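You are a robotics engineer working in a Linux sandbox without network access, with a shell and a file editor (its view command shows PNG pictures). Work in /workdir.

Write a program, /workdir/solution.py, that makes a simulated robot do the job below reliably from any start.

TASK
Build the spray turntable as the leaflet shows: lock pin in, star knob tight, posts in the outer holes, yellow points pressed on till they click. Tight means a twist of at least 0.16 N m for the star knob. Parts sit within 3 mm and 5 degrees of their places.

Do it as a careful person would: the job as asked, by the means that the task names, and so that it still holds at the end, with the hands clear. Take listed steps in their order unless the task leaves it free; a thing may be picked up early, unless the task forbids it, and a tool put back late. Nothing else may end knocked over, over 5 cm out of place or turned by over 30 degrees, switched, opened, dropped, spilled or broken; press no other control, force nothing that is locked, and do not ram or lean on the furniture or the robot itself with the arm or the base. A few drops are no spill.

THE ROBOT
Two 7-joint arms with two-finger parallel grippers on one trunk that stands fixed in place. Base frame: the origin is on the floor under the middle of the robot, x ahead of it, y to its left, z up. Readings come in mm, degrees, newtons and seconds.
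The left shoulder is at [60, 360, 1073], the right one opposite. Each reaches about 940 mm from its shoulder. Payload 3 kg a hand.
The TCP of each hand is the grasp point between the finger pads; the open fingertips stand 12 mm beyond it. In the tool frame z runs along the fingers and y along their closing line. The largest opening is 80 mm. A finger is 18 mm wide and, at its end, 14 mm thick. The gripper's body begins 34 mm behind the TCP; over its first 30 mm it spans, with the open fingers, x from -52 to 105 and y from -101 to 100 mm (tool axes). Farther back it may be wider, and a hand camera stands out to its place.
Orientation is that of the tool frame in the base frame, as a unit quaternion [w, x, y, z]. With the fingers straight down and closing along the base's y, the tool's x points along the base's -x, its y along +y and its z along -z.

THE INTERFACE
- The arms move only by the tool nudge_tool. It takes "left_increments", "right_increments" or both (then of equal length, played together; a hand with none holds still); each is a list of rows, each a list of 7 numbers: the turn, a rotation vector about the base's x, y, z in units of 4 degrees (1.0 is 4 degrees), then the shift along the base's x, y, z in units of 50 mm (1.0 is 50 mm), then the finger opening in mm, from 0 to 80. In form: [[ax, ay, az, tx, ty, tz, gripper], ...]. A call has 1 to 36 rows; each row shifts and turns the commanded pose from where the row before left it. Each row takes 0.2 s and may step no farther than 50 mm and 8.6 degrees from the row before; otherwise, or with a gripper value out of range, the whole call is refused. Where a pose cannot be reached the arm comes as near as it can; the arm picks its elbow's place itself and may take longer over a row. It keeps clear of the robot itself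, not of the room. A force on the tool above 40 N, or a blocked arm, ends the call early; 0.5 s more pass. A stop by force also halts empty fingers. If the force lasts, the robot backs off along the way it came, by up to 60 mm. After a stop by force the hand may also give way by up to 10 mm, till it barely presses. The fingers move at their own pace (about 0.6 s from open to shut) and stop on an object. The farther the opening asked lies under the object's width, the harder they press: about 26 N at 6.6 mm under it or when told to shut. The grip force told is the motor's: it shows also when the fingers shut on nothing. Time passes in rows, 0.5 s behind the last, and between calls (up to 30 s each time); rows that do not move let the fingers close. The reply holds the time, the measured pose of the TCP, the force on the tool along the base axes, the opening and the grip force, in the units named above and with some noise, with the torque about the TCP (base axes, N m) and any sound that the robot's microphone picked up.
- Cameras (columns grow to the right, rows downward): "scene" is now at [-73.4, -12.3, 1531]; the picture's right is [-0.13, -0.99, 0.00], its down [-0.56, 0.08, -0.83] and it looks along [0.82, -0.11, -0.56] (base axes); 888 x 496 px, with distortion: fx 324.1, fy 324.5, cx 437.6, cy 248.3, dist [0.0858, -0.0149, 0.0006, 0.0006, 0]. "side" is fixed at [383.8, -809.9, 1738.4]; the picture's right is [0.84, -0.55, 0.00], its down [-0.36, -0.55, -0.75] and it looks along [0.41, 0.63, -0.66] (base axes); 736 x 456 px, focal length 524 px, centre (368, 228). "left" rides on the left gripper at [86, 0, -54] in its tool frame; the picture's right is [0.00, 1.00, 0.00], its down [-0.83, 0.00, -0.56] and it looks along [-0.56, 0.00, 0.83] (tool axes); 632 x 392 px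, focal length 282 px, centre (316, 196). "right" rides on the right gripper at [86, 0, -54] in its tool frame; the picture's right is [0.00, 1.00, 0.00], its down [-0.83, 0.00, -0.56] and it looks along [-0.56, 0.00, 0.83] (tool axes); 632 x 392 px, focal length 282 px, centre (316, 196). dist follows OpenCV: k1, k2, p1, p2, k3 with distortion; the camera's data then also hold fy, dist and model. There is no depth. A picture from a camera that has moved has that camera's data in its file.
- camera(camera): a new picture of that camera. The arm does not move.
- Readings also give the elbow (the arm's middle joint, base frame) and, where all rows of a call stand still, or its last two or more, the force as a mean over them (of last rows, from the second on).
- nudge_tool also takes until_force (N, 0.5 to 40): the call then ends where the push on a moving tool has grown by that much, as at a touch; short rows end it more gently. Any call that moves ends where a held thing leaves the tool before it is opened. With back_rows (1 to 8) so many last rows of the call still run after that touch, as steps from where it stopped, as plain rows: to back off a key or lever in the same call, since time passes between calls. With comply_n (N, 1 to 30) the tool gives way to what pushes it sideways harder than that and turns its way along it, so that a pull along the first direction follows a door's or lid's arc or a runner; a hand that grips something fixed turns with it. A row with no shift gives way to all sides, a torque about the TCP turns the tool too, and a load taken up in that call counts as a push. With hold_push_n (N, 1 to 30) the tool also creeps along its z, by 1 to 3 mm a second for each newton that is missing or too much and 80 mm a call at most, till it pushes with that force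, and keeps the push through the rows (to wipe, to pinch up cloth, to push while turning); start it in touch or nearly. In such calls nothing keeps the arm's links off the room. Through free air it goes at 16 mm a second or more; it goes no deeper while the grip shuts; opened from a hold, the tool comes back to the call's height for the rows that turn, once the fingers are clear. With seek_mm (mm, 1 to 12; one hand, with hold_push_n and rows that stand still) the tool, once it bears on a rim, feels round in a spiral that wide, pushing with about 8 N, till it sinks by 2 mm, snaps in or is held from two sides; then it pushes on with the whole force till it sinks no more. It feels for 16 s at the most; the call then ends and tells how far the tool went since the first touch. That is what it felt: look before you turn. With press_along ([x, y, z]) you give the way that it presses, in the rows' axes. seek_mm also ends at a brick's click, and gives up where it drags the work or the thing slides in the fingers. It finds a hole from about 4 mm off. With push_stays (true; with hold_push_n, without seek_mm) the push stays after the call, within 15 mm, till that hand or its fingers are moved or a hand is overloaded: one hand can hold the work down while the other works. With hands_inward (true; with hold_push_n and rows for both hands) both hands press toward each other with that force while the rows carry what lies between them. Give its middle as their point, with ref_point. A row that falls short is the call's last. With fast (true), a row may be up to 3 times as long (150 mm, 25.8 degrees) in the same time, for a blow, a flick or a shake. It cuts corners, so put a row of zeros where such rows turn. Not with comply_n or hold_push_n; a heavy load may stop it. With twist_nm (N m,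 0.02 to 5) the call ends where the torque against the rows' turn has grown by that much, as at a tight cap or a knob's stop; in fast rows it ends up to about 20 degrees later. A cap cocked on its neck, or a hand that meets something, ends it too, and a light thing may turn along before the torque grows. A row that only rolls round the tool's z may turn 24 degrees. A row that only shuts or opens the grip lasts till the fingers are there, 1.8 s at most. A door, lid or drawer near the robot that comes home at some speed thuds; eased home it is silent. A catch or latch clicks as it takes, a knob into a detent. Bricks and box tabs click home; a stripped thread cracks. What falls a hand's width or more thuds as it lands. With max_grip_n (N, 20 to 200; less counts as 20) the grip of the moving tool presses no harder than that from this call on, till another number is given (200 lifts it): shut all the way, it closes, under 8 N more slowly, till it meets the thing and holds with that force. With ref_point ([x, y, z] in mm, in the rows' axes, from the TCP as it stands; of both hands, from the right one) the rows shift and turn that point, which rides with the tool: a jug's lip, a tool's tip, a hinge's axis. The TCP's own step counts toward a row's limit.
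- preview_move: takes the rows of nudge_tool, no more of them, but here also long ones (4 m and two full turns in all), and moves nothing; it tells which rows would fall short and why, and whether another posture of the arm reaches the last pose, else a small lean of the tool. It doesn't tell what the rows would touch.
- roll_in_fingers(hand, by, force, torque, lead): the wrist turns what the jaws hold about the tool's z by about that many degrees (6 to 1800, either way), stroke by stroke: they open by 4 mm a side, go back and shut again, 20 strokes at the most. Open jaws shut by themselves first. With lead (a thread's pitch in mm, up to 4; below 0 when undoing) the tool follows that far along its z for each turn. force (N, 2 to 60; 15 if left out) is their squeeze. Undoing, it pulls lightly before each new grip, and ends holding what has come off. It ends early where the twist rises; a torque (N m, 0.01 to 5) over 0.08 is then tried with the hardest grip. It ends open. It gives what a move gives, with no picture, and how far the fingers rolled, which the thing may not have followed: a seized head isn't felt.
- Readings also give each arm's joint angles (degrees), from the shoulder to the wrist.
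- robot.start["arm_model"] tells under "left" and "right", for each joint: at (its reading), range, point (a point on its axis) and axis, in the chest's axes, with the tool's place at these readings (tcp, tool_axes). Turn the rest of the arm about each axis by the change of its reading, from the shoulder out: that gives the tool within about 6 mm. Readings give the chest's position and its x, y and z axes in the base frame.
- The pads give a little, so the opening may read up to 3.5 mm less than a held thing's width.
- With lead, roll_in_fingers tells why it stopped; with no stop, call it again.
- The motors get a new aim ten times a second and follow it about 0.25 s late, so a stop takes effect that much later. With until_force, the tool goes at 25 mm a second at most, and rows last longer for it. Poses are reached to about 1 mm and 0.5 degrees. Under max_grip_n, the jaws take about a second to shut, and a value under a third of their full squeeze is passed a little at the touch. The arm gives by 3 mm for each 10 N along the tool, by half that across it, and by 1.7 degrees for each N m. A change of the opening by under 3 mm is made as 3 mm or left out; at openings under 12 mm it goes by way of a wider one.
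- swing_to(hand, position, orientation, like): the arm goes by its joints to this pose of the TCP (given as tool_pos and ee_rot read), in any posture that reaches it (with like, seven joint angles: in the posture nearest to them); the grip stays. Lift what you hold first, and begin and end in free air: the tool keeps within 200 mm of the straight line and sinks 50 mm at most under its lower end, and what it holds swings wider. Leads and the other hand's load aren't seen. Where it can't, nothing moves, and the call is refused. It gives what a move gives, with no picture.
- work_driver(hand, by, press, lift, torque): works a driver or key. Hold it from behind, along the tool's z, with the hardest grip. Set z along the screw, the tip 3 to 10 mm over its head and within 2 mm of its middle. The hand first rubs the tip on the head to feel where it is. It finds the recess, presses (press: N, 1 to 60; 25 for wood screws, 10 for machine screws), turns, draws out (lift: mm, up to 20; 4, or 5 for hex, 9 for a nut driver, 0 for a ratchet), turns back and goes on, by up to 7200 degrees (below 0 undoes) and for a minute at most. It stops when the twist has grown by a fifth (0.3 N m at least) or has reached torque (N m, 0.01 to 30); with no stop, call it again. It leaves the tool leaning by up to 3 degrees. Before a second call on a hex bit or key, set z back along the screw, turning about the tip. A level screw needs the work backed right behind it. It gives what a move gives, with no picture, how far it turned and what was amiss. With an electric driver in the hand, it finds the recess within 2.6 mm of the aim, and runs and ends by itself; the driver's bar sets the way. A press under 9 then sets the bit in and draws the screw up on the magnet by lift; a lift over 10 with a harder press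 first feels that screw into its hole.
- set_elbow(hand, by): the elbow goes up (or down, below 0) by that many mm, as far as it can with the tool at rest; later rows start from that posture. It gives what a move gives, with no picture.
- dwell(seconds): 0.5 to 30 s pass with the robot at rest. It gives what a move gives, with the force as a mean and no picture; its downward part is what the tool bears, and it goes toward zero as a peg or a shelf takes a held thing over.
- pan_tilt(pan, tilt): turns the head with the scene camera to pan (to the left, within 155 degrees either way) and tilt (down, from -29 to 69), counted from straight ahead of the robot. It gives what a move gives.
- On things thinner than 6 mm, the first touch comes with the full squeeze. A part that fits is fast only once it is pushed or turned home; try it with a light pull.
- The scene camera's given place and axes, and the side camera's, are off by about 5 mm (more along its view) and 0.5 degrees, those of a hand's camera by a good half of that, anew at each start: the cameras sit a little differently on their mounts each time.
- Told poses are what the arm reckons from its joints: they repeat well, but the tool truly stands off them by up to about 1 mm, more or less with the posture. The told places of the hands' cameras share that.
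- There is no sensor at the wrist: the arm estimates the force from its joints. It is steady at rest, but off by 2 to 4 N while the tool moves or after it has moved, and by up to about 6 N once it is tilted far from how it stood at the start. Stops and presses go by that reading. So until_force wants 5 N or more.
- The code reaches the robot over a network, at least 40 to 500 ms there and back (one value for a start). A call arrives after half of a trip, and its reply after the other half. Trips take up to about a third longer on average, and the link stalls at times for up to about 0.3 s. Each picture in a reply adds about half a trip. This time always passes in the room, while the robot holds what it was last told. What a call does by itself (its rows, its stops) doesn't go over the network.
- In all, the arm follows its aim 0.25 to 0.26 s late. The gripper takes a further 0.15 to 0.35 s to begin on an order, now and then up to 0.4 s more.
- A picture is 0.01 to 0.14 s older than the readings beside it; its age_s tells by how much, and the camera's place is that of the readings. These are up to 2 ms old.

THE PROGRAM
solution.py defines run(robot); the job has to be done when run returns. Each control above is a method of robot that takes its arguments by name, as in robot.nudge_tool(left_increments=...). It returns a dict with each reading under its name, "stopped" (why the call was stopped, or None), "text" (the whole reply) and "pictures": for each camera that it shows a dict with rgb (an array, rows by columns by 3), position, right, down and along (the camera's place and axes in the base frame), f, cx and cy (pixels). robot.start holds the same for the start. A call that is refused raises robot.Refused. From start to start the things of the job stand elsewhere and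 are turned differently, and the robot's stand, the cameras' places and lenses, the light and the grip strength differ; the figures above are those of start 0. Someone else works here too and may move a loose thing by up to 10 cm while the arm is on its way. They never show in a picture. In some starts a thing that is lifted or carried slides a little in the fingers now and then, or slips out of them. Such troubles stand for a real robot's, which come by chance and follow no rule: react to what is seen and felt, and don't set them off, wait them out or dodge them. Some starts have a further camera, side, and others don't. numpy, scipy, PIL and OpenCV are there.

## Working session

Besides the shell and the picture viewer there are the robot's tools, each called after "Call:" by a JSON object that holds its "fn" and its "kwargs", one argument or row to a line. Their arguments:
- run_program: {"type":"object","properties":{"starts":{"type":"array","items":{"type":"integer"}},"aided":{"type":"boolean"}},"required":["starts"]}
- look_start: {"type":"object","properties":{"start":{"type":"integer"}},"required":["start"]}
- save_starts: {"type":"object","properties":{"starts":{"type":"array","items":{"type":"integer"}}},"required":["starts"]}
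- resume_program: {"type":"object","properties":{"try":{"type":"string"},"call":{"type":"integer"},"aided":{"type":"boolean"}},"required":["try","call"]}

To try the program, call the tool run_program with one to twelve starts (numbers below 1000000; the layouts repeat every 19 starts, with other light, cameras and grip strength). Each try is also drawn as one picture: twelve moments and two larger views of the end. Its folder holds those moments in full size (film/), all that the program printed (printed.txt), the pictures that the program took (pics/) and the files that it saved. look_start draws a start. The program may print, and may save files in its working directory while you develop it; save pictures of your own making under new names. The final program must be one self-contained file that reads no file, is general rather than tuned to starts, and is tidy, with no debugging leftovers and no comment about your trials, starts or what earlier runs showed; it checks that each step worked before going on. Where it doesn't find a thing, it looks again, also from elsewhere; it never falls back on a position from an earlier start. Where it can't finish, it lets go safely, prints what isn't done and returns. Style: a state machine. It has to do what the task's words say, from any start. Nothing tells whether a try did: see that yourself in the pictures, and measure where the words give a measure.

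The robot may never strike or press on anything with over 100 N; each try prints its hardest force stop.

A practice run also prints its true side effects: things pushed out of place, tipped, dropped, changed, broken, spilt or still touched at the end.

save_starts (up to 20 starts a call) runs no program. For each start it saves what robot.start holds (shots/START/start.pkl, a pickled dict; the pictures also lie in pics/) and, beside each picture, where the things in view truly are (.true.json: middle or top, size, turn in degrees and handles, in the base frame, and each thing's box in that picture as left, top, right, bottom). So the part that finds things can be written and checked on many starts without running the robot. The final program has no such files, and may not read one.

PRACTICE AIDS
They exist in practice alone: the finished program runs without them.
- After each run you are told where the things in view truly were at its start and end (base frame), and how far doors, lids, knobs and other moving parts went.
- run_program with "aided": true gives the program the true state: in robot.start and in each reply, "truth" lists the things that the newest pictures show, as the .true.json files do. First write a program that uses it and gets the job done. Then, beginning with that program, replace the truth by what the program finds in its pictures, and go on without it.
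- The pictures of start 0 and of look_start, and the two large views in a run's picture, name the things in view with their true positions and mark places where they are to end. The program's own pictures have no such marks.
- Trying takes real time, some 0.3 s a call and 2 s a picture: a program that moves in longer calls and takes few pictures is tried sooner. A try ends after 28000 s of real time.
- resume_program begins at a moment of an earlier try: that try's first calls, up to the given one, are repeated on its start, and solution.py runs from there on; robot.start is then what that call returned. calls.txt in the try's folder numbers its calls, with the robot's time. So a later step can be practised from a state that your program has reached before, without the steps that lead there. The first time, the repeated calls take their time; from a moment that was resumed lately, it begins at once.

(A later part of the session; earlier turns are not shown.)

```bash
cd /workdir; cat src/10_geometry.py src/20_shape.py src/30_kit.py
```

```text
import functools
import itertools
import math
from dataclasses import dataclass, field

import cv2
import numpy as np
from scipy.spatial.transform import Rotation

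# ----------------------------------------------------------------------------
# Poses (4 x 4, mm and degrees)
# ----------------------------------------------------------------------------

UP = np.array([0.0, 0.0, 1.0])


def unit(v):
    v = np.asarray(v, float)
    return v / (np.linalg.norm(v, axis=-1, keepdims=True) + 1e-12)


def wrap(angle, period=360.0):
    return (angle + period / 2) % period - period / 2


def heading(v):
    return math.degrees(math.atan2(v[1], v[0]))


def toward(angle):
    return np.array([math.cos(math.radians(angle)), math.sin(math.radians(angle)), 0.0])


def shift(x=0.0, y=0.0, z=0.0):
    pose = np.eye(4)
    pose[:3, 3] = x, y, z
    return pose


def turn(x=0.0, y=0.0, z=0.0):
    """The turn by a rotation vector."""
    pose = np.eye(4)
    pose[:3, :3] = cv2.Rodrigues(np.radians([float(x), float(y), float(z)]))[0]
    return pose


def twist(v):
    """A shift (v[:3]) with a turn (v[3:])."""
    pose = turn(*v[3:6])
    pose[:3, 3] = v[:3]
    return pose


def inverse(pose):
    out = np.eye(4)
    out[:3, :3] = pose[:3, :3].T
    out[:3, 3] = -pose[:3, :3].T @ pose[:3, 3]
    return out


def carry(pose, points):
    return np.asarray(points, float) @ pose[:3, :3].T + pose[:3, 3]


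def rotation_between(a, b):
    """The rotation vector, in the outer frame, that turns pose a into pose b."""
    return np.degrees(Rotation.from_matrix(b[:3, :3] @ a[:3, :3].T).as_rotvec())


def yaw_of(pose):
    return heading(pose[:3, 0])


def lean_of(pose):
    return math.degrees(math.acos(np.clip(pose[2, 2], -1, 1)))


def gap(a, b):
    """The level distance of two poses."""
    return float(np.linalg.norm(a[:2, 3] - b[:2, 3]))


def raised(pose, by):
    return shift(z=by) @ pose


def nudged(pose, x, y, z, yaw):
    """A pose shifted, and turned about the upright through its origin."""
    out = turn(z=yaw) @ pose
    out[:3, 3] = pose[:3, 3] + (x, y, z)
    return out


def grid(x=(0,), y=(0,), z=(0,), rx=(0,), ry=(0,), rz=(0,)):
    """All twists with these values."""
    return list(itertools.product(x, y, z, rx, ry, rz))


def blend(a, b, t):
    pose = turn(*(t * rotation_between(a, b))) @ a
    pose[:3, 3] = (1 - t) * a[:3, 3] + t * b[:3, 3]
    return pose


# ----------------------------------------------------------------------------
# Shapes: edges to find in pictures, and convex solids that hide them
# ----------------------------------------------------------------------------

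def spans(normals, offsets, feet, axis):
    """Where lines through the feet along an axis enter and leave a convex solid (NaN if they miss it)."""
    speed = np.where(np.abs(normals[:, axis]) < 1e-6, 1e-9, normals[:, axis])
    t = (offsets - feet @ normals.T) / speed
    enter, leave = np.where(speed < 0, t, -np.inf).max(1), np.where(speed > 0, t, np.inf).min(1)
    return np.where(enter <= leave, [enter, leave], np.nan)


class Shape:
    SPACING = 1.0

    def __init__(self):
        self.points = np.zeros((0, 3))
        self.tangents = np.zeros((0, 3))
        self.flanks = []
        self.solids = []

    def _edge(self, points, tangents, at):
        at = np.eye(4) if at is None else at
        self.points = np.vstack([self.points, carry(at, points)])
        self.tangents = np.vstack([self.tangents, tangents @ at[:3, :3].T])
        return self

    def line(self, a, b, at=None):
        a, b = np.array(a, float), np.array(b, float)
        n = np.linalg.norm(b - a) / self.SPACING
        n = max(2, round(min(n, 6 + 3 * math.sqrt(n))))
        along = (np.arange(n)[:, None] + 0.7) / (n + 0.4)
        return self._edge(a + along * (b - a), np.tile(unit(b - a), (n, 1)), at)

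    def loop(self, corners, at=None):
        for a, b in zip(corners, list(corners[1:]) + [corners[0]]):
            self.line(a, b, at)
        return self

    def ring(self, radius, z, at=None):
        a = np.linspace(0, 2 * math.pi, max(16, round(2 * math.pi * radius / self.SPACING)), endpoint=False)
        c, s = np.cos(a), np.sin(a)
        return self._edge(np.c_[radius * c, radius * s, 0 * a + z], np.c_[-s, c, 0 * a], at)

    def solid(self, normals, offsets, corners, at=None):
        at = np.eye(4) if at is None else at
        normals = np.asarray(normals, float) @ at[:3, :3].T
        self.solids.append((normals, np.asarray(offsets) + normals @ at[:3, 3], carry(at, corners)))
        return self

    def box(self, x, y, z, at=None, edges=True):
        corners = [(a, b, c) for a in x for b in y for c in z]
        self.solid(np.vstack([np.eye(3), -np.eye(3)]), [x[1], y[1], z[1], -x[0], -y[0], -z[0]], corners, at)
        for i in range(8 if edges else 0):
            for bit in (1, 2, 4):
                if not i & bit:
                    self.line(corners[i], corners[i | bit], at)
        return self

    def prism(self, outline, z, at=None):
        """A solid without edges, over a convex outline that runs anticlockwise."""
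        outline = np.array(outline, float)
        sides = unit(np.c_[(np.roll(outline, -1, 0) - outline)[:, ::-1] * (1, -1), np.zeros(len(outline))])
        offsets = np.r_[(sides[:, :2] * outline).sum(1), z[1], -z[0]]
        return self.solid(np.vstack([sides, UP, -UP]), offsets, [(*p, h) for p in outline for h in z], at)

    def round(self, profile, rings=(), at=None):
        """A turned piece: (radius, z) from the foot up, with rings at these of its corners."""
        at = np.eye(4) if at is None else at
        a = np.linspace(0, 2 * math.pi, 20, endpoint=False)
        circle = np.c_[np.cos(a), np.sin(a)]
        for (r0, z0), (r1, z1) in zip(profile, profile[1:]):
            if z1 > z0:
                self.flanks.append((r0, z0, r1, z1, at))
                sides = unit(np.c_[circle * (z1 - z0), np.full(20, r0 - r1)])
                side = sides[0] @ (r0, 0, z0) - 0.013 * max(r0, r1) * sides[0, 0]
                corners = np.vstack([np.c_[circle * r, np.full(20, z)] for r, z in ((r0, z0), (r1, z1))])
                self.solid(np.vstack([sides, UP, -UP]), np.r_[np.full(20, side), z1, -z0], corners, at)
        for i in rings:
            self.ring(*profile[i], at)
        return self

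    def add(self, other, at, edges=True):
        if edges:
            self._edge(other.points, other.tangents, at)
            self.flanks += [(*flank[:4], at @ flank[4]) for flank in other.flanks]
        for solid in other.solids:
            self.solid(*solid, at)
        return self

    def near_line(self, a, b, distance):
        """The solids that come within a distance of the line from a to b."""
        shape = Shape()
        for solid in self.solids:
            middle = solid[2].mean(0)
            foot = a + np.clip((middle - a) @ (b - a) / ((b - a) @ (b - a)), 0, 1) * (b - a)
            if np.linalg.norm(middle - foot) < distance + np.linalg.norm(solid[2] - middle, axis=1).max():
                shape.solids.append(solid)
        return shape

    def corners(self):
        return np.vstack([corners for _, _, corners in self.solids])

    def contains(self, points, margin=0.0):
        inside = [np.all(points @ normals.T <= offsets + margin, axis=1) for normals, offsets, _ in self.solids]
        return np.any(inside + [np.zeros(len(points), bool)], axis=0)

    def skin(self, margin, spacing):
        """Points all over the solids, grown by the margin."""
        points = []
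        for normals, offsets, corners in self.solids:
            low, high = corners.min(0) - margin, corners.max(0) + margin
            counts = np.ceil((high - low) / spacing).astype(int) + 1
            for axis in range(3):
                ticks = [np.linspace(low[i], high[i], counts[i]) if i != axis else [0.0] for i in range(3)]
                feet = np.stack(np.meshgrid(*ticks), -1).reshape(-1, 3)
                for end in spans(normals, offsets + margin + 1e-6, feet, axis):
                    points.append(np.clip(feet + np.eye(3)[axis] * end[:, None], low, high)[np.isfinite(end)])
        points = np.vstack(points)
        return points[np.unique(np.round(points / (0.5 * spacing)), axis=0, return_index=True)[1]]

    def outline(self, eye):
        """All edge points and tangents for an eye, the hidden ones too."""
        points, tangents = [self.points], [self.tangents]
        for r0, z0, r1, z1, at in self.flanks:
            e = carry(inverse(at), eye)
            cosine = (r0 + (r1 - r0) * (e[2] - z0) / (z1 - z0)) / (math.hypot(e[0], e[1]) + 1e-9)
            n = round((z1 - z0) / self.SPACING)
            if abs(cosine) < 0.95 and n:
                along = (np.arange(n)[:, None] + 0.5) / n
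                for side in (-1, 1):
                    out = toward(heading(e) + side * math.degrees(math.acos(cosine)))
                    a, b = carry(at, [out * r0 + UP * z0, out * r1 + UP * z1])
                    points.append(a + along * (b - a))
                    tangents.append(np.tile(unit(b - a), (n, 1)))
        return np.vstack(points), np.vstack(tangents)

    def hides(self, eye, points, margin=-0.15):
        """Which points lie behind or in a solid, grown by the margin."""
        hidden = np.zeros(len(points), bool)
        rays = points - eye
        directions = unit(rays)
        for normals, offsets, corners in self.solids:
            middle = corners.mean(0)
            size = np.linalg.norm(corners - middle, axis=1).max() + abs(margin) * 2
            miss = np.sum((middle - eye) ** 2) - (directions @ (middle - eye)) ** 2
            near = np.flatnonzero(~hidden & (miss < size ** 2))
            if len(near):
                speed = rays[near] @ normals.T
                speed[np.abs(speed) < 1e-9] = 1e-9
                t = (offsets + margin - normals @ eye) / speed
                enter = np.where(speed < 0, t, 0).max(1)
                hidden[near] = enter < np.minimum(np.where(speed > 0, t, 1).min(1), 1)
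        return hidden


# ----------------------------------------------------------------------------
# The kit. The base's frame lies on the board under the spindle, with the red
# socket at 225 degrees; the parts' frames have z along their holes or axles.
# ----------------------------------------------------------------------------

DOWN = turn(y=180)
SAME = np.eye(4)
SOCKET = turn(z=225) @ shift(73)
BASE_RADIUS, BASE_TOP = 95.0, 16.0
THREAD_PITCH, THREAD_START, KNOB_HOME = 1.25, 94.0, 86.0


def base_shape():
    shape = Shape().round([(95, 4), (95, 14.2), (94.4, BASE_TOP)], rings=(2,))
    side = [(11, 16), (11, 40.7), (5.2, 40.7), (3.3, 38), (3.3, 29.5)]
    cheek = side + [(-y, z) for y, z in side[::-1]]
    for angle, xs in itertools.product(range(0, 360, 90), ((50.5, 55.5), (68.5, 73.5))):
        at = turn(z=angle)
        for x in xs:
            shape.loop([(x, y, z) for y, z in cheek], at)
        for y, z in cheek:
            shape.line((xs[0], y, z), (xs[1], y, z), at)
        shape.box(xs, (-11, 11), (16, 29.5), at, False)
        shape.box(xs, (4, 11), (16, 40.7), at, False).box(xs, (-11, -4), (16, 40.7), at, False)
    shape.round([(6, 16), (6, 80)], rings=(0,)).round([(4, 80), (4, 96), (3.2, 97.4)], rings=(2,))
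    shape.round([(9, 16), (9, 40.3)], rings=(0, 1), at=SOCKET).ring(4.2, 40.5, SOCKET)
    return shape.loop([(60.7, -23.2, 16.2), (75, -23.2, 16.2), (75, 23.2, 16.2), (60.7, 23.2, 16.2)], turn(z=135))


def platter_shape():
    shape = Shape().round([(80, 0), (80, 8)], rings=(0, 1)).box((-26, 26), (-26, 26), (8, 18)).ring(11.4, 18)
    for x, y in itertools.product(((13, 26), (-26, -13)), ((10.5, 26), (-26, -10.5))):
        shape.box(x, y, (18, 35.7))
    for at in (turn(z=45), turn(z=225)):
        notch = [(80, -4.4, 8), (67.6, -4.4, 8), (67.6, 4.4, 8), (80, 4.4, 8)]
        for a, b in zip(notch, notch[1:]):
            shape.line(a, b, at)
    return shape


def bar_shape(length, width, holes, notch, web):
    """An arm of the cross; between its halves only the web (from z, to z) is left."""
    shape, half = Shape(), width / 2
    for at in (SAME, turn(z=180)):
        shape.box((notch, length / 2), (-half, half), (0, 18), at, False)
        cut = [(0, web[0]), (notch, web[0]), (notch, 0)] if web[0] else [(0, 0)]
        top = [(notch, 18), (notch, web[1]), (0, web[1])] if web[1] < 18 else [(0, 18)]
        side = cut + [(length / 2, 0), (length / 2, 18)] + top
        for y, (a, b) in itertools.product((-half, half), zip(side, side[1:])):
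            shape.line((a[0], y, a[1]), (b[0], y, b[1]), at)
        for x, z in side[1:-1]:
            shape.line((x, -half, z), (x, half, z), at)
        for x in holes:
            shape.ring(4.2, 18, at @ shift(x)).ring(4.2, 0, at @ shift(x))
    return shape.box((-notch, notch), (-half, half), web, edges=False).ring(6.3, web[1]).ring(6.3, web[0])


def knob_shape():
    shape = Shape().round([(10, 0), (10, 14)], rings=(0,))
    rim = [toward(a) * (18 + 1.8 * math.cos(math.radians(6 * a))) for a in range(0, 360, 6)]
    for z in (14, 26.8):
        shape.loop([p + UP * z for p in rim])
    for angle in (0, 60, 120):
        lobes = [(19.8, -2), (19.8, 2), (14, 8), (-14, 8), (-19.8, 2), (-19.8, -2), (-14, -8), (14, -8)]
        shape.prism(lobes, (14, 26.8), turn(z=angle))
    return shape


def block(half, height):
    return Shape().box((-half, half), (-half, half), (0, height))


def turns(step):
    return [turn(z=a) for a in range(0, 360, step)]


def both_ways(spins, middle):
    return spins + [spin @ shift(z=middle) @ turn(y=180) @ shift(z=-middle) for spin in spins]


@dataclass
class Hold:
    """A tool may point down the frame's z, tilted about its y, and close along that y on a line of the part."""
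    cost: float
    frame: np.ndarray
    width: float
    line: tuple
    tilts: range = range(-140, 141, 10)


def by_the_sides(width, waist, costs, yaw=0):
    """Holds at several heights, each with its cost, on the waist that reaches from one z to another."""
    return [Hold(cost, shift(z=z) @ turn(z=yaw), width, (waist[0] * UP, waist[1] * UP)) for z, cost in costs.items()]


def by_the_ends(low, high, radius, tilts=range(1)):
    middle = (low + high) / 2
    return [Hold(3, shift(z=middle) @ turn(x=90), high - low, ((0, -radius, middle), (0, radius, middle)), tilts)]


def along_bar(width):
    return [Hold(x / 20 + z / 6 - 4.4, shift(x, 0, z), width, ((x, 0, 0), (x, 0, 18)), range(-40, 41, 10))
            for x in (42, 55, 70) for z in (14, 17)]


@dataclass(eq=False)
class Kind:
    """A sort of part.

    spins turn the part into itself; doubts hardly change its outline. It can lie at its leans.
    lead is the way from its first touch to its seat; the hand may stop by slack short of that
    seat, or let it go by drop above it; one that catches does so within that slack. It is handed
    out on a stand, raised.
    """
    name: str
    shape: Shape
    colour: str
    width: float
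    holds: list
    spins: list
    leans: tuple
    lead: float
    slack: float = 2.5
    drop: float = 0.0
    catches: bool = False
    stand: Shape = None
    raised: float = 0.0
    doubts: list = field(default_factory=grid)

    def __post_init__(self):
        poses = [turn(x=lean) for lean in self.leans]
        self.rests = [raised(pose, -carry(pose, self.shape.corners())[:, 2].min()) for pose in poses]
        self.middle = (self.shape.corners().min(0) + self.shape.corners().max(0)) / 2
        self.size = np.linalg.norm(self.shape.corners() - self.middle, axis=1).max()
        self.is_round = len(self.spins) > 12


def alike(kind, a, b, distance, degrees):
    """Whether two poses of a part differ by no more than this, apart from turns into itself."""
    cosine = max(np.trace(a[:3, :3].T @ b[:3, :3] @ spin[:3, :3]) - 1 for spin in kind.spins) / 2
    near = np.linalg.norm(carry(a, kind.middle) - carry(b, kind.middle)) <= distance
    return near and cosine >= math.cos(math.radians(degrees))


BASE = Kind("base", base_shape(), "blue", 0, [], [SAME], (0,), lead=0)
ROLLER = Kind(
    "roller", Shape().round([(13.2, -6), (14, -5.2), (14, 5.2), (13.2, 6)], rings=(1, 2))
    .round([(2.2, -15), (2.85, -14.4), (2.85, 14.4), (2.2, 15)], rings=(0, 3)),
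    "white", 28, [Hold(0, turn(y=90), 28, (-5.2 * UP, 5.2 * UP), range(-80, 81, 10))] + by_the_ends(-15, 15, 2),
    both_ways(turns(10), 0), (90, 39.3), lead=23, slack=3, drop=9)
BUSHING = Kind(
    "bushing", Shape().round([(10.3, 0), (10.8, 0.5), (10.8, 39.5), (10.3, 40)], rings=(1, 2))
    .ring(6.1, 40).ring(6.1, 0),
    "bronze", 22, by_the_sides(22, (0.5, 39.5), {40: 0, 35: 0.3, 28: 1, 20: 1.5}) + by_the_ends(0, 40, 10),
    both_ways(turns(15), 20), (0, 90), lead=81, drop=25)
PLATTER = Kind(
    "platter", platter_shape(), "steel", 52,
    [hold for yaw in (0, 90) for hold in by_the_sides(52, (8, 35.7), {22: 0, 25: 0.3}, yaw)],
    turns(180), (0,), lead=51, catches=True, doubts=grid(rz=range(0, 180, 6)))
PIN = Kind(
    "lock pin", Shape().round([(2.2, 0), (3.7, 4), (3.7, 30)], rings=(0,))
    .round([(8.9, 30), (8.9, 44.2), (7.2, 46)], rings=(0, 2)),
    "red", 18, by_the_sides(18, (30, 44.2), {43: 0, 38: 0.3, 33: 1}),
    turns(15), (100, 90, 180), lead=30, stand=block(14, 31), raised=1)
LONG_ARM = Kind(
    "long arm", bar_shape(300, 24, (95, 132), 10.5, (0, 9)), "beech", 24, along_bar(24),
    turns(180), (0, 90, 180), lead=33, drop=12, doubts=grid(x=range(-140, 141, 7)))
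SHORT_ARM = Kind(
    "short arm", bar_shape(220, 20, (60, 94), 12.5, (9, 18)), "walnut", 20, along_bar(20),
    turns(180), (0, 90, 180), lead=33, drop=12, doubts=grid(x=range(-49, 50, 7)))
WASHER = Kind(
    "washer", Shape().round([(14.4, 0), (14.8, 0.4), (14.8, 3.6), (14.4, 4)], rings=(1, 2)).ring(4.2, 4).ring(4.2, 0),
    "steel", 30, by_the_sides(30, (0.4, 3.6), {7: 0, 9.7: 1.5}),
    both_ways(turns(15), 2), (0,), lead=15, drop=9, stand=block(8, 7), raised=7)
KNOB = Kind(
    "star knob", knob_shape(), "black", 36,
    by_the_sides(36, (14, 26.8), {23: 0, 20: 0.3, 15: 2}) + by_the_sides(40, (14, 26.8), {20: 6}, 90)
    + [hold for yaw in (0, 30) for hold in by_the_sides(20, (0, 14), {3: 3}, yaw)]
    + by_the_ends(0, 26.8, 9, range(0, 60, 15)),
    turns(60), (0, 62, 90, 180, 105), lead=4, slack=2, doubts=grid(rz=range(0, 60, 15)))
POST = Kind(
    "post", Shape().round([(2.7, 0), (3.9, 2), (3.9, 14)])
    .round([(9.85, 14.2), (9.85, 34.4), (8.5, 35.8)], rings=(0, 1))
    .round([(3.9, 35.8), (3.9, 41.5), (2.8, 44)], rings=(2,)),
    "black", 20, by_the_sides(20, (14.2, 34.4), {29: 0, 32: 0.5, 25: 0.3, 21: 0.6}) + by_the_ends(0, 44, 2.5),
    turns(15), (90,), lead=14, slack=1.8, stand=block(14, 15), raised=1)
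CONE = Kind(
    "point", Shape().round([(12, 0), (12, 12.8), (0.9, 34)], rings=(0,)),
    "yellow", 24, by_the_sides(24, (0, 12.8), {13: 0, 10: 0.2, 6: 0.6}) + by_the_ends(0, 34, 1),
    turns(15), (0, 90, 117.6), lead=8, slack=3)
KINDS = (PLATTER, ROLLER, KNOB, POST, CONE, PIN, BUSHING, WASHER, LONG_ARM, SHORT_ARM)


@dataclass(eq=False)
class Part:
    """A thing on the bench; once it is mounted, its pose is counted from its host."""
    kind: Kind
    local: np.ndarray
    host: "Part" = None

    @property
    def pose(self):
        return self.local if self.host is None else self.host.pose @ self.local

    @property
    def middle(self):
        return carry(self.pose, self.kind.middle)


@dataclass(eq=False)
class Step:
    """A picture of the leaflet: a part goes to its seat on the part of an earlier step."""
    name: str
    kind: Kind
    host: "Step"
    seat: np.ndarray
    part: Part = None
    tries: int = 0
    secured: bool = False

    @property
    def place(self):
        return self.host.part.pose @ self.seat

    @property
    def home(self):
        """Where the part ends up on its host; for the knob that is at the end of the thread."""
        return shift(z=KNOB_HOME) if self.kind is KNOB else self.seat

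    @property
    def final(self):
        return self.host.part.pose @ self.home

    def holds(self, pose, height):
        """Whether a part in this pose sits in its seat, by no more than the height above it."""
        offset = carry(pose, self.kind.middle) - carry(self.final, self.kind.middle)
        upright = lean_of(pose) < 8 if self.kind is KNOB else alike(self.kind, pose, self.final, 99, 9)
        return upright and np.linalg.norm(offset[:2]) < 3.5 and -3 < offset[2] < height


def leaflet_steps(base):
    foot = Step("base", BASE, None, SAME, base)
    platter = Step("platter on the bushing", PLATTER, foot, shift(z=46))
    long_arm = Step("long arm in the hub", LONG_ARM, platter, shift(z=18) @ turn(z=90))
    short_arm = Step("short arm in the hub", SHORT_ARM, platter, shift(z=18))
    holes = [(short_arm, 94), (long_arm, 132), (long_arm, -132), (short_arm, -94)]
    posts = [Step(f"post {i + 1} in its outer hole", POST, arm, shift(x, 0, 4)) for i, (arm, x) in enumerate(holes)]
    forks = [turn(z=angle) @ shift(62, 0, 32) @ turn(y=90) for angle in (0, 90, 270, 180)]
    return [
        *(Step(f"roller {i + 1} in its fork", ROLLER, foot, seat) for i, seat in enumerate(forks)),
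        Step("bushing on the spindle", BUSHING, foot, shift(z=BASE_TOP)),
        platter,
        Step("lock pin in", PIN, foot, SOCKET @ shift(z=24)),
        long_arm,
        short_arm,
        Step("washer on the spindle", WASHER, foot, shift(z=82)),
        Step("star knob tight", KNOB, foot, shift(z=THREAD_START)),
        *posts,
        *(Step(f"point {i + 1} clicked on", CONE, post, shift(z=36)) for i, post in enumerate(posts)),
    ]
```

```bash
cd /workdir; cat src/35_hand.py src/40_vision.py src/45_finding.py
```

```text
# ----------------------------------------------------------------------------
# The hand, in the tool's frame
# ----------------------------------------------------------------------------

CAMERA = shift(86, 0, -54.5) @ turn(y=-34.25) @ turn(z=90)
SIDEWAYS = np.array([[0.0, 0, 1, 0], [1, 0, 0, 0], [0, 1, 0, 0], [0, 0, 0, 1]])


def fingers_shape(opening, tips=8.85):
    """The fingers, with the edges that the hand's camera sees of them."""
    shape = Shape()
    for side in (SAME, turn(z=180)):
        at = side @ shift(y=opening / 2) @ SIDEWAYS
        shape.prism([(0, -6.3), (15.5, -6.3), (14.2, tips), (0, tips)], (-9, 9), at)
        shape.prism([(13, -18), (25, -20), (15.5, -6.3), (8, -6.3)], (-9, 9), at)
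        shape.prism([(10, -34), (26, -34), (25, -18), (10, -18)], (-10, 10), at)
    edges = [((9, 1.5, 8.85), (9, 14.2, 8.85)), ((9, 9.2, 8.85), (9, 9.3, -5.3)), ((9, 14.2, 7.8), (9, 14.3, -5.3)),
             ((-8.4, 1.5, -6.3), (-8.4, 8, -6.3)), ((-8.4, 8, -6.3), (9, 8.1, -6.3)),
             ((9, 15.5, -6.3), (9, 24.5, -20)), ((-8.4, 8, -7.3), (-8.4, 12.5, -16))]
    for side, ends in itertools.product((1, -1), edges):
        shape.line(*[(x, side * (opening / 2 + y), z) for x, y, z in ends])
    return shape


def body_shape():
    shape = Shape().prism([(-31, -100), (31, -100), (20, -34), (-20, -34)], (-101, 101), turn(x=90))
    shape.box((-52, -30), (-16, 16), (-82, -44), edges=False).box((77, 109), (-14, 14), (-82, -50), edges=False)
    shape.box((25, 78), (-8, 8), (-100, -65), edges=False)
    return shape.round([(52, -250), (48, -100)])


@functools.lru_cache(maxsize=None)
def finger_points(opening, margin):
    return fingers_shape(opening, tips=12).skin(margin, 4)


@functools.lru_cache(maxsize=None)
def hand_points(opening, finger_margin, body_margin):
    fingers = finger_points(opening, finger_margin)
    fine, coarse = body_shape().skin(body_margin, 4.5), body_shape().skin(body_margin, 10)
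    return np.vstack([fingers, fine[fine[:, 2] > -46], coarse[coarse[:, 2] <= -46]]).astype(np.float32)
# ----------------------------------------------------------------------------
# Pictures, and fitting shapes to their edges
# ----------------------------------------------------------------------------

def camera_pose(picture):
    pose = shift(*picture["position"])
    u, _, vt = np.linalg.svd(np.column_stack([picture["right"], picture["down"], picture["along"]]))
    pose[:3, :3] = u @ vt
    return pose


class View:
    """A picture with its camera; mount is the camera's true pose in its told one."""

    def __init__(self, picture, mount=None):
        rgb = np.ascontiguousarray(picture["rgb"][:, :, :3]).astype(np.float32)
        self.focal = np.array([picture["f"], picture.get("fy", picture["f"])])
        self.centre = np.array([picture["cx"], picture["cy"]]) - 0.5
        if picture.get("dist") is not None:
            lens = np.diag([*self.focal, 1.0])
            lens[:2, 2] = self.centre
            rgb = cv2.undistort(rgb, lens, np.array(picture["dist"], float))
        self.rgb = rgb
        self.tones = cv2.GaussianBlur(np.sqrt(rgb + 8), (0, 0), 0.6)
        self.size = np.array(rgb.shape[1::-1])
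        self.told = camera_pose(picture)
        self.pose = self.told if mount is None else self.told @ mount
        self.blind = Shape()

    def pixels(self, in_camera):
        return self.centre + self.focal * in_camera[..., :2] / np.maximum(in_camera[..., 2:], 1.0)

    def project(self, points):
        return self.pixels(carry(inverse(self.pose), points))

    def inside(self, pixels, border=4):
        return np.all((pixels > border) & (pixels < self.size - 1 - border), axis=-1)

    def on_level(self, pixels, z):
        pixels = np.asarray(pixels, float)
        flat = (pixels - self.centre) / self.focal
        rays = np.concatenate([flat, np.ones_like(flat[..., :1])], -1) @ self.pose[:3, :3].T
        return self.pose[:3, 3] + rays * (z - self.pose[2, 3]) / np.minimum(rays[..., 2:], -1e-3)

    def silhouette(self, shape, pose):
        mask = np.zeros(self.size[::-1], np.uint8)
        for _, _, corners in shape.solids:
            seen = carry(inverse(self.pose) @ pose, corners)
            if seen[:, 2].max() > 5:
                pixels = np.clip(self.pixels(seen), -5000, 5000)
                cv2.fillConvexPoly(mask, cv2.convexHull(np.int32(pixels * 8)), 1, shift=3)
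        return mask > 0

    def edge_strength(self, pixels, normals, reach):
        """The colour gradient across each edge point, in half pixels out to the reach."""
        steps = np.arange(-reach - 1, reach + 1.01, 0.5)
        across = pixels[:, None] + steps[:, None] * normals[:, None]
        along = normals[:, None, ::-1] * (1, -1)
        profile = sum(sample(self.tones, across + k * along) for k in (-0.8, 0, 0.8)) / 3
        slope = profile[:, 2:] - profile[:, :-2]
        grey = slope.mean(2, keepdims=True)
        return steps[1:-1], np.sqrt(grey[..., 0] ** 2 + 2.0 * ((slope - grey) ** 2).sum(2))


def sample(image, pixels):
    return cv2.remap(image, pixels.astype(np.float32), None, cv2.INTER_LINEAR, borderMode=cv2.BORDER_REPLICATE)


def visible_edges(view, shape, in_camera, screens=(), limit=700):
    """Edge points of a shape, their pixels and normals; screens are (shape, pose in the camera)."""
    eye = inverse(in_camera)[:3, 3]
    points, tangents = shape.outline(eye)
    seen = carry(in_camera, points)
    pixels = view.pixels(seen)
    along = view.pixels(seen + 0.1 * tangents @ in_camera[:3, :3].T) - pixels
    length = np.linalg.norm(along, axis=1) * seen[:, 2] / (0.1 * view.focal[0])
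    keep = np.flatnonzero(view.inside(pixels) & (seen[:, 2] > 20) & (length > 0.3))
    keep = keep[::max(1, len(keep) // (2 * limit))]
    keep = keep[~shape.hides(eye, points[keep])]
    keep = keep[~view.blind.hides(np.zeros(3), seen[keep], 0.0)]
    for screen, pose in screens:
        back = inverse(pose)
        keep = keep[~screen.hides(back[:3, 3], carry(back, seen[keep]), -0.1)]
    return points[keep], pixels[keep], unit(along[keep, ::-1] * (1, -1))


def nearest_edges(view, pixels, normals, reach):
    """How far each edge point has to go to meet an edge, and how clear that edge is (0 to 1)."""
    steps, strength = view.edge_strength(pixels, normals, reach)
    left, middle, right = strength[:, :-2], strength[:, 1:-1], strength[:, 2:]
    peaks = np.where((middle >= left) & (middle > right), middle, 0)
    best = (peaks / (peaks + 1.0) * np.exp(-(steps[1:-1] / reach) ** 2)).argmax(1)
    rows = np.arange(len(best))
    a, b, c = left[rows, best], middle[rows, best], right[rows, best]
    offset = steps[1:-1][best] + np.clip(0.25 * (c - a) / (2 * b - a - c + 1e-6), -0.25, 0.25)
    peak = peaks[rows, best]
    return offset, peak ** 2 / (peak ** 2 + 0.2 ** 2)


def fit(sights, start, spread, reaches=(6, 4, 3, 2, 2, 2)):
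    """Fits values, known to lie about spread from start, to the edges in pictures.

    A sight is (view, shape, place, screens); place(values) is the shape's pose in the camera.
    Returns the values, the share of edge points that found an edge (in the direction where
    it is least), and that share weighted by their number.
    """
    start, spread = np.array(start, float), np.array(spread, float)
    values, share = start.copy(), 0.0
    for reach in reaches:
        misses, slopes, clear, across = [], [], [], []
        for view, shape, place, screens in sights:
            points, pixels, normals = visible_edges(view, shape, place(values), screens)
            if len(points) < 8:
                continue
            offset, weight = nearest_edges(view, pixels, normals, reach)
            moved = [view.pixels(carry(place(values + 0.01 * e), points)) for e in np.eye(len(values))]
            slopes.append(np.column_stack([((m - pixels) * normals).sum(1) / 0.01 for m in moved]))
            misses.append(offset)
            clear.append(weight)
            across.append(normals)
        if not misses:
            return values, 0.0, 0.0
        misses, slopes, clear = np.concatenate(misses), np.vstack(slopes), np.concatenate(clear)
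        step = np.zeros(len(values))
        for scale in reach * np.array([1.0, 0.6, 0.4, 0.3]):
            weight = clear / (1 + ((misses - slopes @ step) / scale) ** 2) ** 2
            normal = slopes.T @ (slopes * weight[:, None]) + np.diag(spread ** -2)
            step = np.linalg.solve(normal, slopes.T @ (weight * misses) - (values - start) / spread ** 2)
        values = values + step
        met, across = clear * np.exp(-((misses - slopes @ step) / 0.9) ** 2), np.vstack(across)
        shares = np.linalg.solve(across.T @ across + 0.5 * np.eye(2), (across.T * met) @ across)
        share = float(np.linalg.eigvals(shares).real.min())
    return values, share, share * math.sqrt(len(clear))


# ----------------------------------------------------------------------------
# Finding things
# ----------------------------------------------------------------------------

# Bounds on log brightness, log red/green and log blue/green, counted from the board's.
COLOURS = {
    "white": ((0.2, 9), (-0.3, -0.07), (0.1, 0.32)),
    "steel": ((-0.45, 9), (-0.25, -0.04), (0.08, 0.3)),
    "black": ((-9, -0.3), (-0.2, 0.03), (0.06, 0.32)),
    "bronze": ((-9, 9), (0.2, 9), (-9, -0.2)),
    "red": ((-9, 9), (0.42, 9), (-0.1, 9)),
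    "yellow": ((-9, 9), (-0.15, 0.17), (-9, -0.42)),
    "beech": ((0.27, 9), (-0.11, 0.07), (-0.1, 0.1)),
    "walnut": ((-9, 9), (0.045, 0.36), (-0.33, 0.17)),
}
LOOK_ALIKE = {colour: group for group in (("white", "steel", "black"), ("bronze", "red", "yellow", "beech", "walnut"))
              for colour in group}
LEVEL = (3, 3, 0.01, 0.01, 0.01, 4)
FINE, WIDE = (3, 2, 2, 1.5), (8, 6, 4, 3, 2, 2)


def colours_of(view):
    logs = np.log(cv2.GaussianBlur(view.rgb, (0, 0), 0.8) + 6)
    return np.dstack([logs.mean(2), logs[..., 0] - logs[..., 1], logs[..., 2] - logs[..., 1]])


def merged(things, frame=SAME, edges=False):
    """One shape, in the frame, from (shape, pose) pairs."""
    whole = Shape()
    for shape, pose in things:
        whole.add(shape, inverse(frame) @ pose, edges)
    return whole


def refine(views, shape, pose, spread, around=(), frame=None, reaches=WIDE, starts=((0, 0, 0, 0, 0, 0),)):
    """The pose fitted to the pictures and the share of its edges seen; spread and starts count in the frame.

    Of several pictures, each may have been taken a little askew.
    """
    corners = carry(pose, shape.corners())
    middle = (corners.min(0) + corners.max(0)) / 2
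    frame = shift(*middle) if frame is None else frame
    local, screen = inverse(frame) @ pose, merged(around)
    askew = np.zeros(2 * len(views) if len(views) > 1 else 0)
    sights = []
    for i, view in enumerate(views):
        def place(v, to=inverse(view.pose) @ frame, own=slice(6 + 2 * i, 8 + 2 * i)):
            return turn(*v[own]) @ to @ twist(v[:6]) @ local

        near = screen.near_line(view.pose[:3, 3], middle, np.linalg.norm(corners - middle, axis=1).max() + 10)
        sights.append((view, shape, place, [(near, inverse(view.pose))]))
    starts, spread = [np.r_[start, askew] for start in starts], np.r_[spread, askew + 0.12]
    if len(starts) > 5:
        starts = sorted(starts, key=lambda start: -fit(sights, start, spread, reaches[:1])[2])[:3]
    values, share, _ = max((fit(sights, start, spread, reaches) for start in starts), key=lambda result: result[2])
    return frame @ twist(values[:6]) @ local, share * math.exp(-(np.abs(values[6:]).max(initial=0) / 0.6) ** 4)


def base_guesses(view):
    """Poses of the base that blue discs with a red spot suggest."""
    _, red, blue = np.moveaxis(colours_of(view), 2, 0)
    eye = view.pose[:3, 3]
    for bound in (-0.1, 0.05, 0.2, 0.35):
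        mask = cv2.morphologyEx(np.uint8(blue - red > bound), cv2.MORPH_OPEN, np.ones((3, 3)))
        for contour in cv2.findContours(mask, cv2.RETR_EXTERNAL, cv2.CHAIN_APPROX_SIMPLE)[0]:
            hull = cv2.convexHull(contour)
            if cv2.contourArea(contour) < 300:
                continue
            within = cv2.fillConvexPoly(np.zeros_like(mask), hull, 1) > 0
            redness = np.where(within, red - np.median(red[within]), 0)
            flat = view.on_level(np.argwhere(within)[:, ::-1], eye[2] - 1)
            radii = 2 * np.sqrt(np.linalg.eigvalsh(np.cov(flat[:, :2].T)))
            if redness.max() < 0.45 or radii[0] < 0.7 * radii[1]:
                continue
            middle = eye + (flat.mean(0) - eye) * BASE_RADIUS / radii[0]
            spot = np.argwhere(redness > 0.75 * redness.max()).mean(0)[::-1]
            socket = view.on_level(spot, middle[2] + 15) - middle
            if 40 < np.linalg.norm(socket[:2]) < 105 and 0 < middle[2] and np.linalg.norm(middle - eye) < 2000:
                yield shift(*(middle - UP * BASE_TOP)) @ turn(z=heading(socket) - 225)


def spot_base(views):
    """The best pose of the base that any one of the pictures gives, or None."""
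    fits = [refine([view], BASE.shape, guess, (20, 20, 20, 0.01, 0.01, 10), starts=grid(rz=(-8, 0, 8)))
            for view in views for guess in base_guesses(view)]
    pose, share = max(fits, key=lambda found: found[1], default=(None, 0))
    return pose if share > 0.38 else None


def calibrate(shots, base):
    """A hand camera's mount and the base's pose, from (view, opening) pairs that show the base and the fingers."""
    def in_hand(v):
        return inverse(CAMERA @ twist(v[:6]))

    fingers = [(view, fingers_shape(opening), in_hand, ()) for view, opening in shots]
    spread = [3, 3, 4, 0.01, 0.01, 0.01]
    rough = max((fit(fingers, start, spread, (10, 7, 4, 2)) for start in grid((-2.5, 2.5), (-2.5, 2.5), (-4, 4))),
                key=lambda result: result[1])[0]
    for view, _ in shots:
        view.pose = view.told @ twist(rough)
    base, _ = refine([view for view, _ in shots], BASE.shape, base, (9, 9, 9, 0.01, 0.01, 4), reaches=(14, 10) + WIDE)
    sights = [(view, BASE.shape, lambda v, told=view.told: inverse(told @ twist(v[:6])) @ nudged(base, *v[6:]), ())
              for view, _ in shots]
    values, share, _ = fit(sights + fingers, [*rough, 0, 0, 0, 0], [2, 2, 2, 0.5, 0.5, 0.5, 3, 3, 3, 2], (4, 3) + FINE)
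    return twist(values[:6]), nudged(base, *values[6:]), share
```

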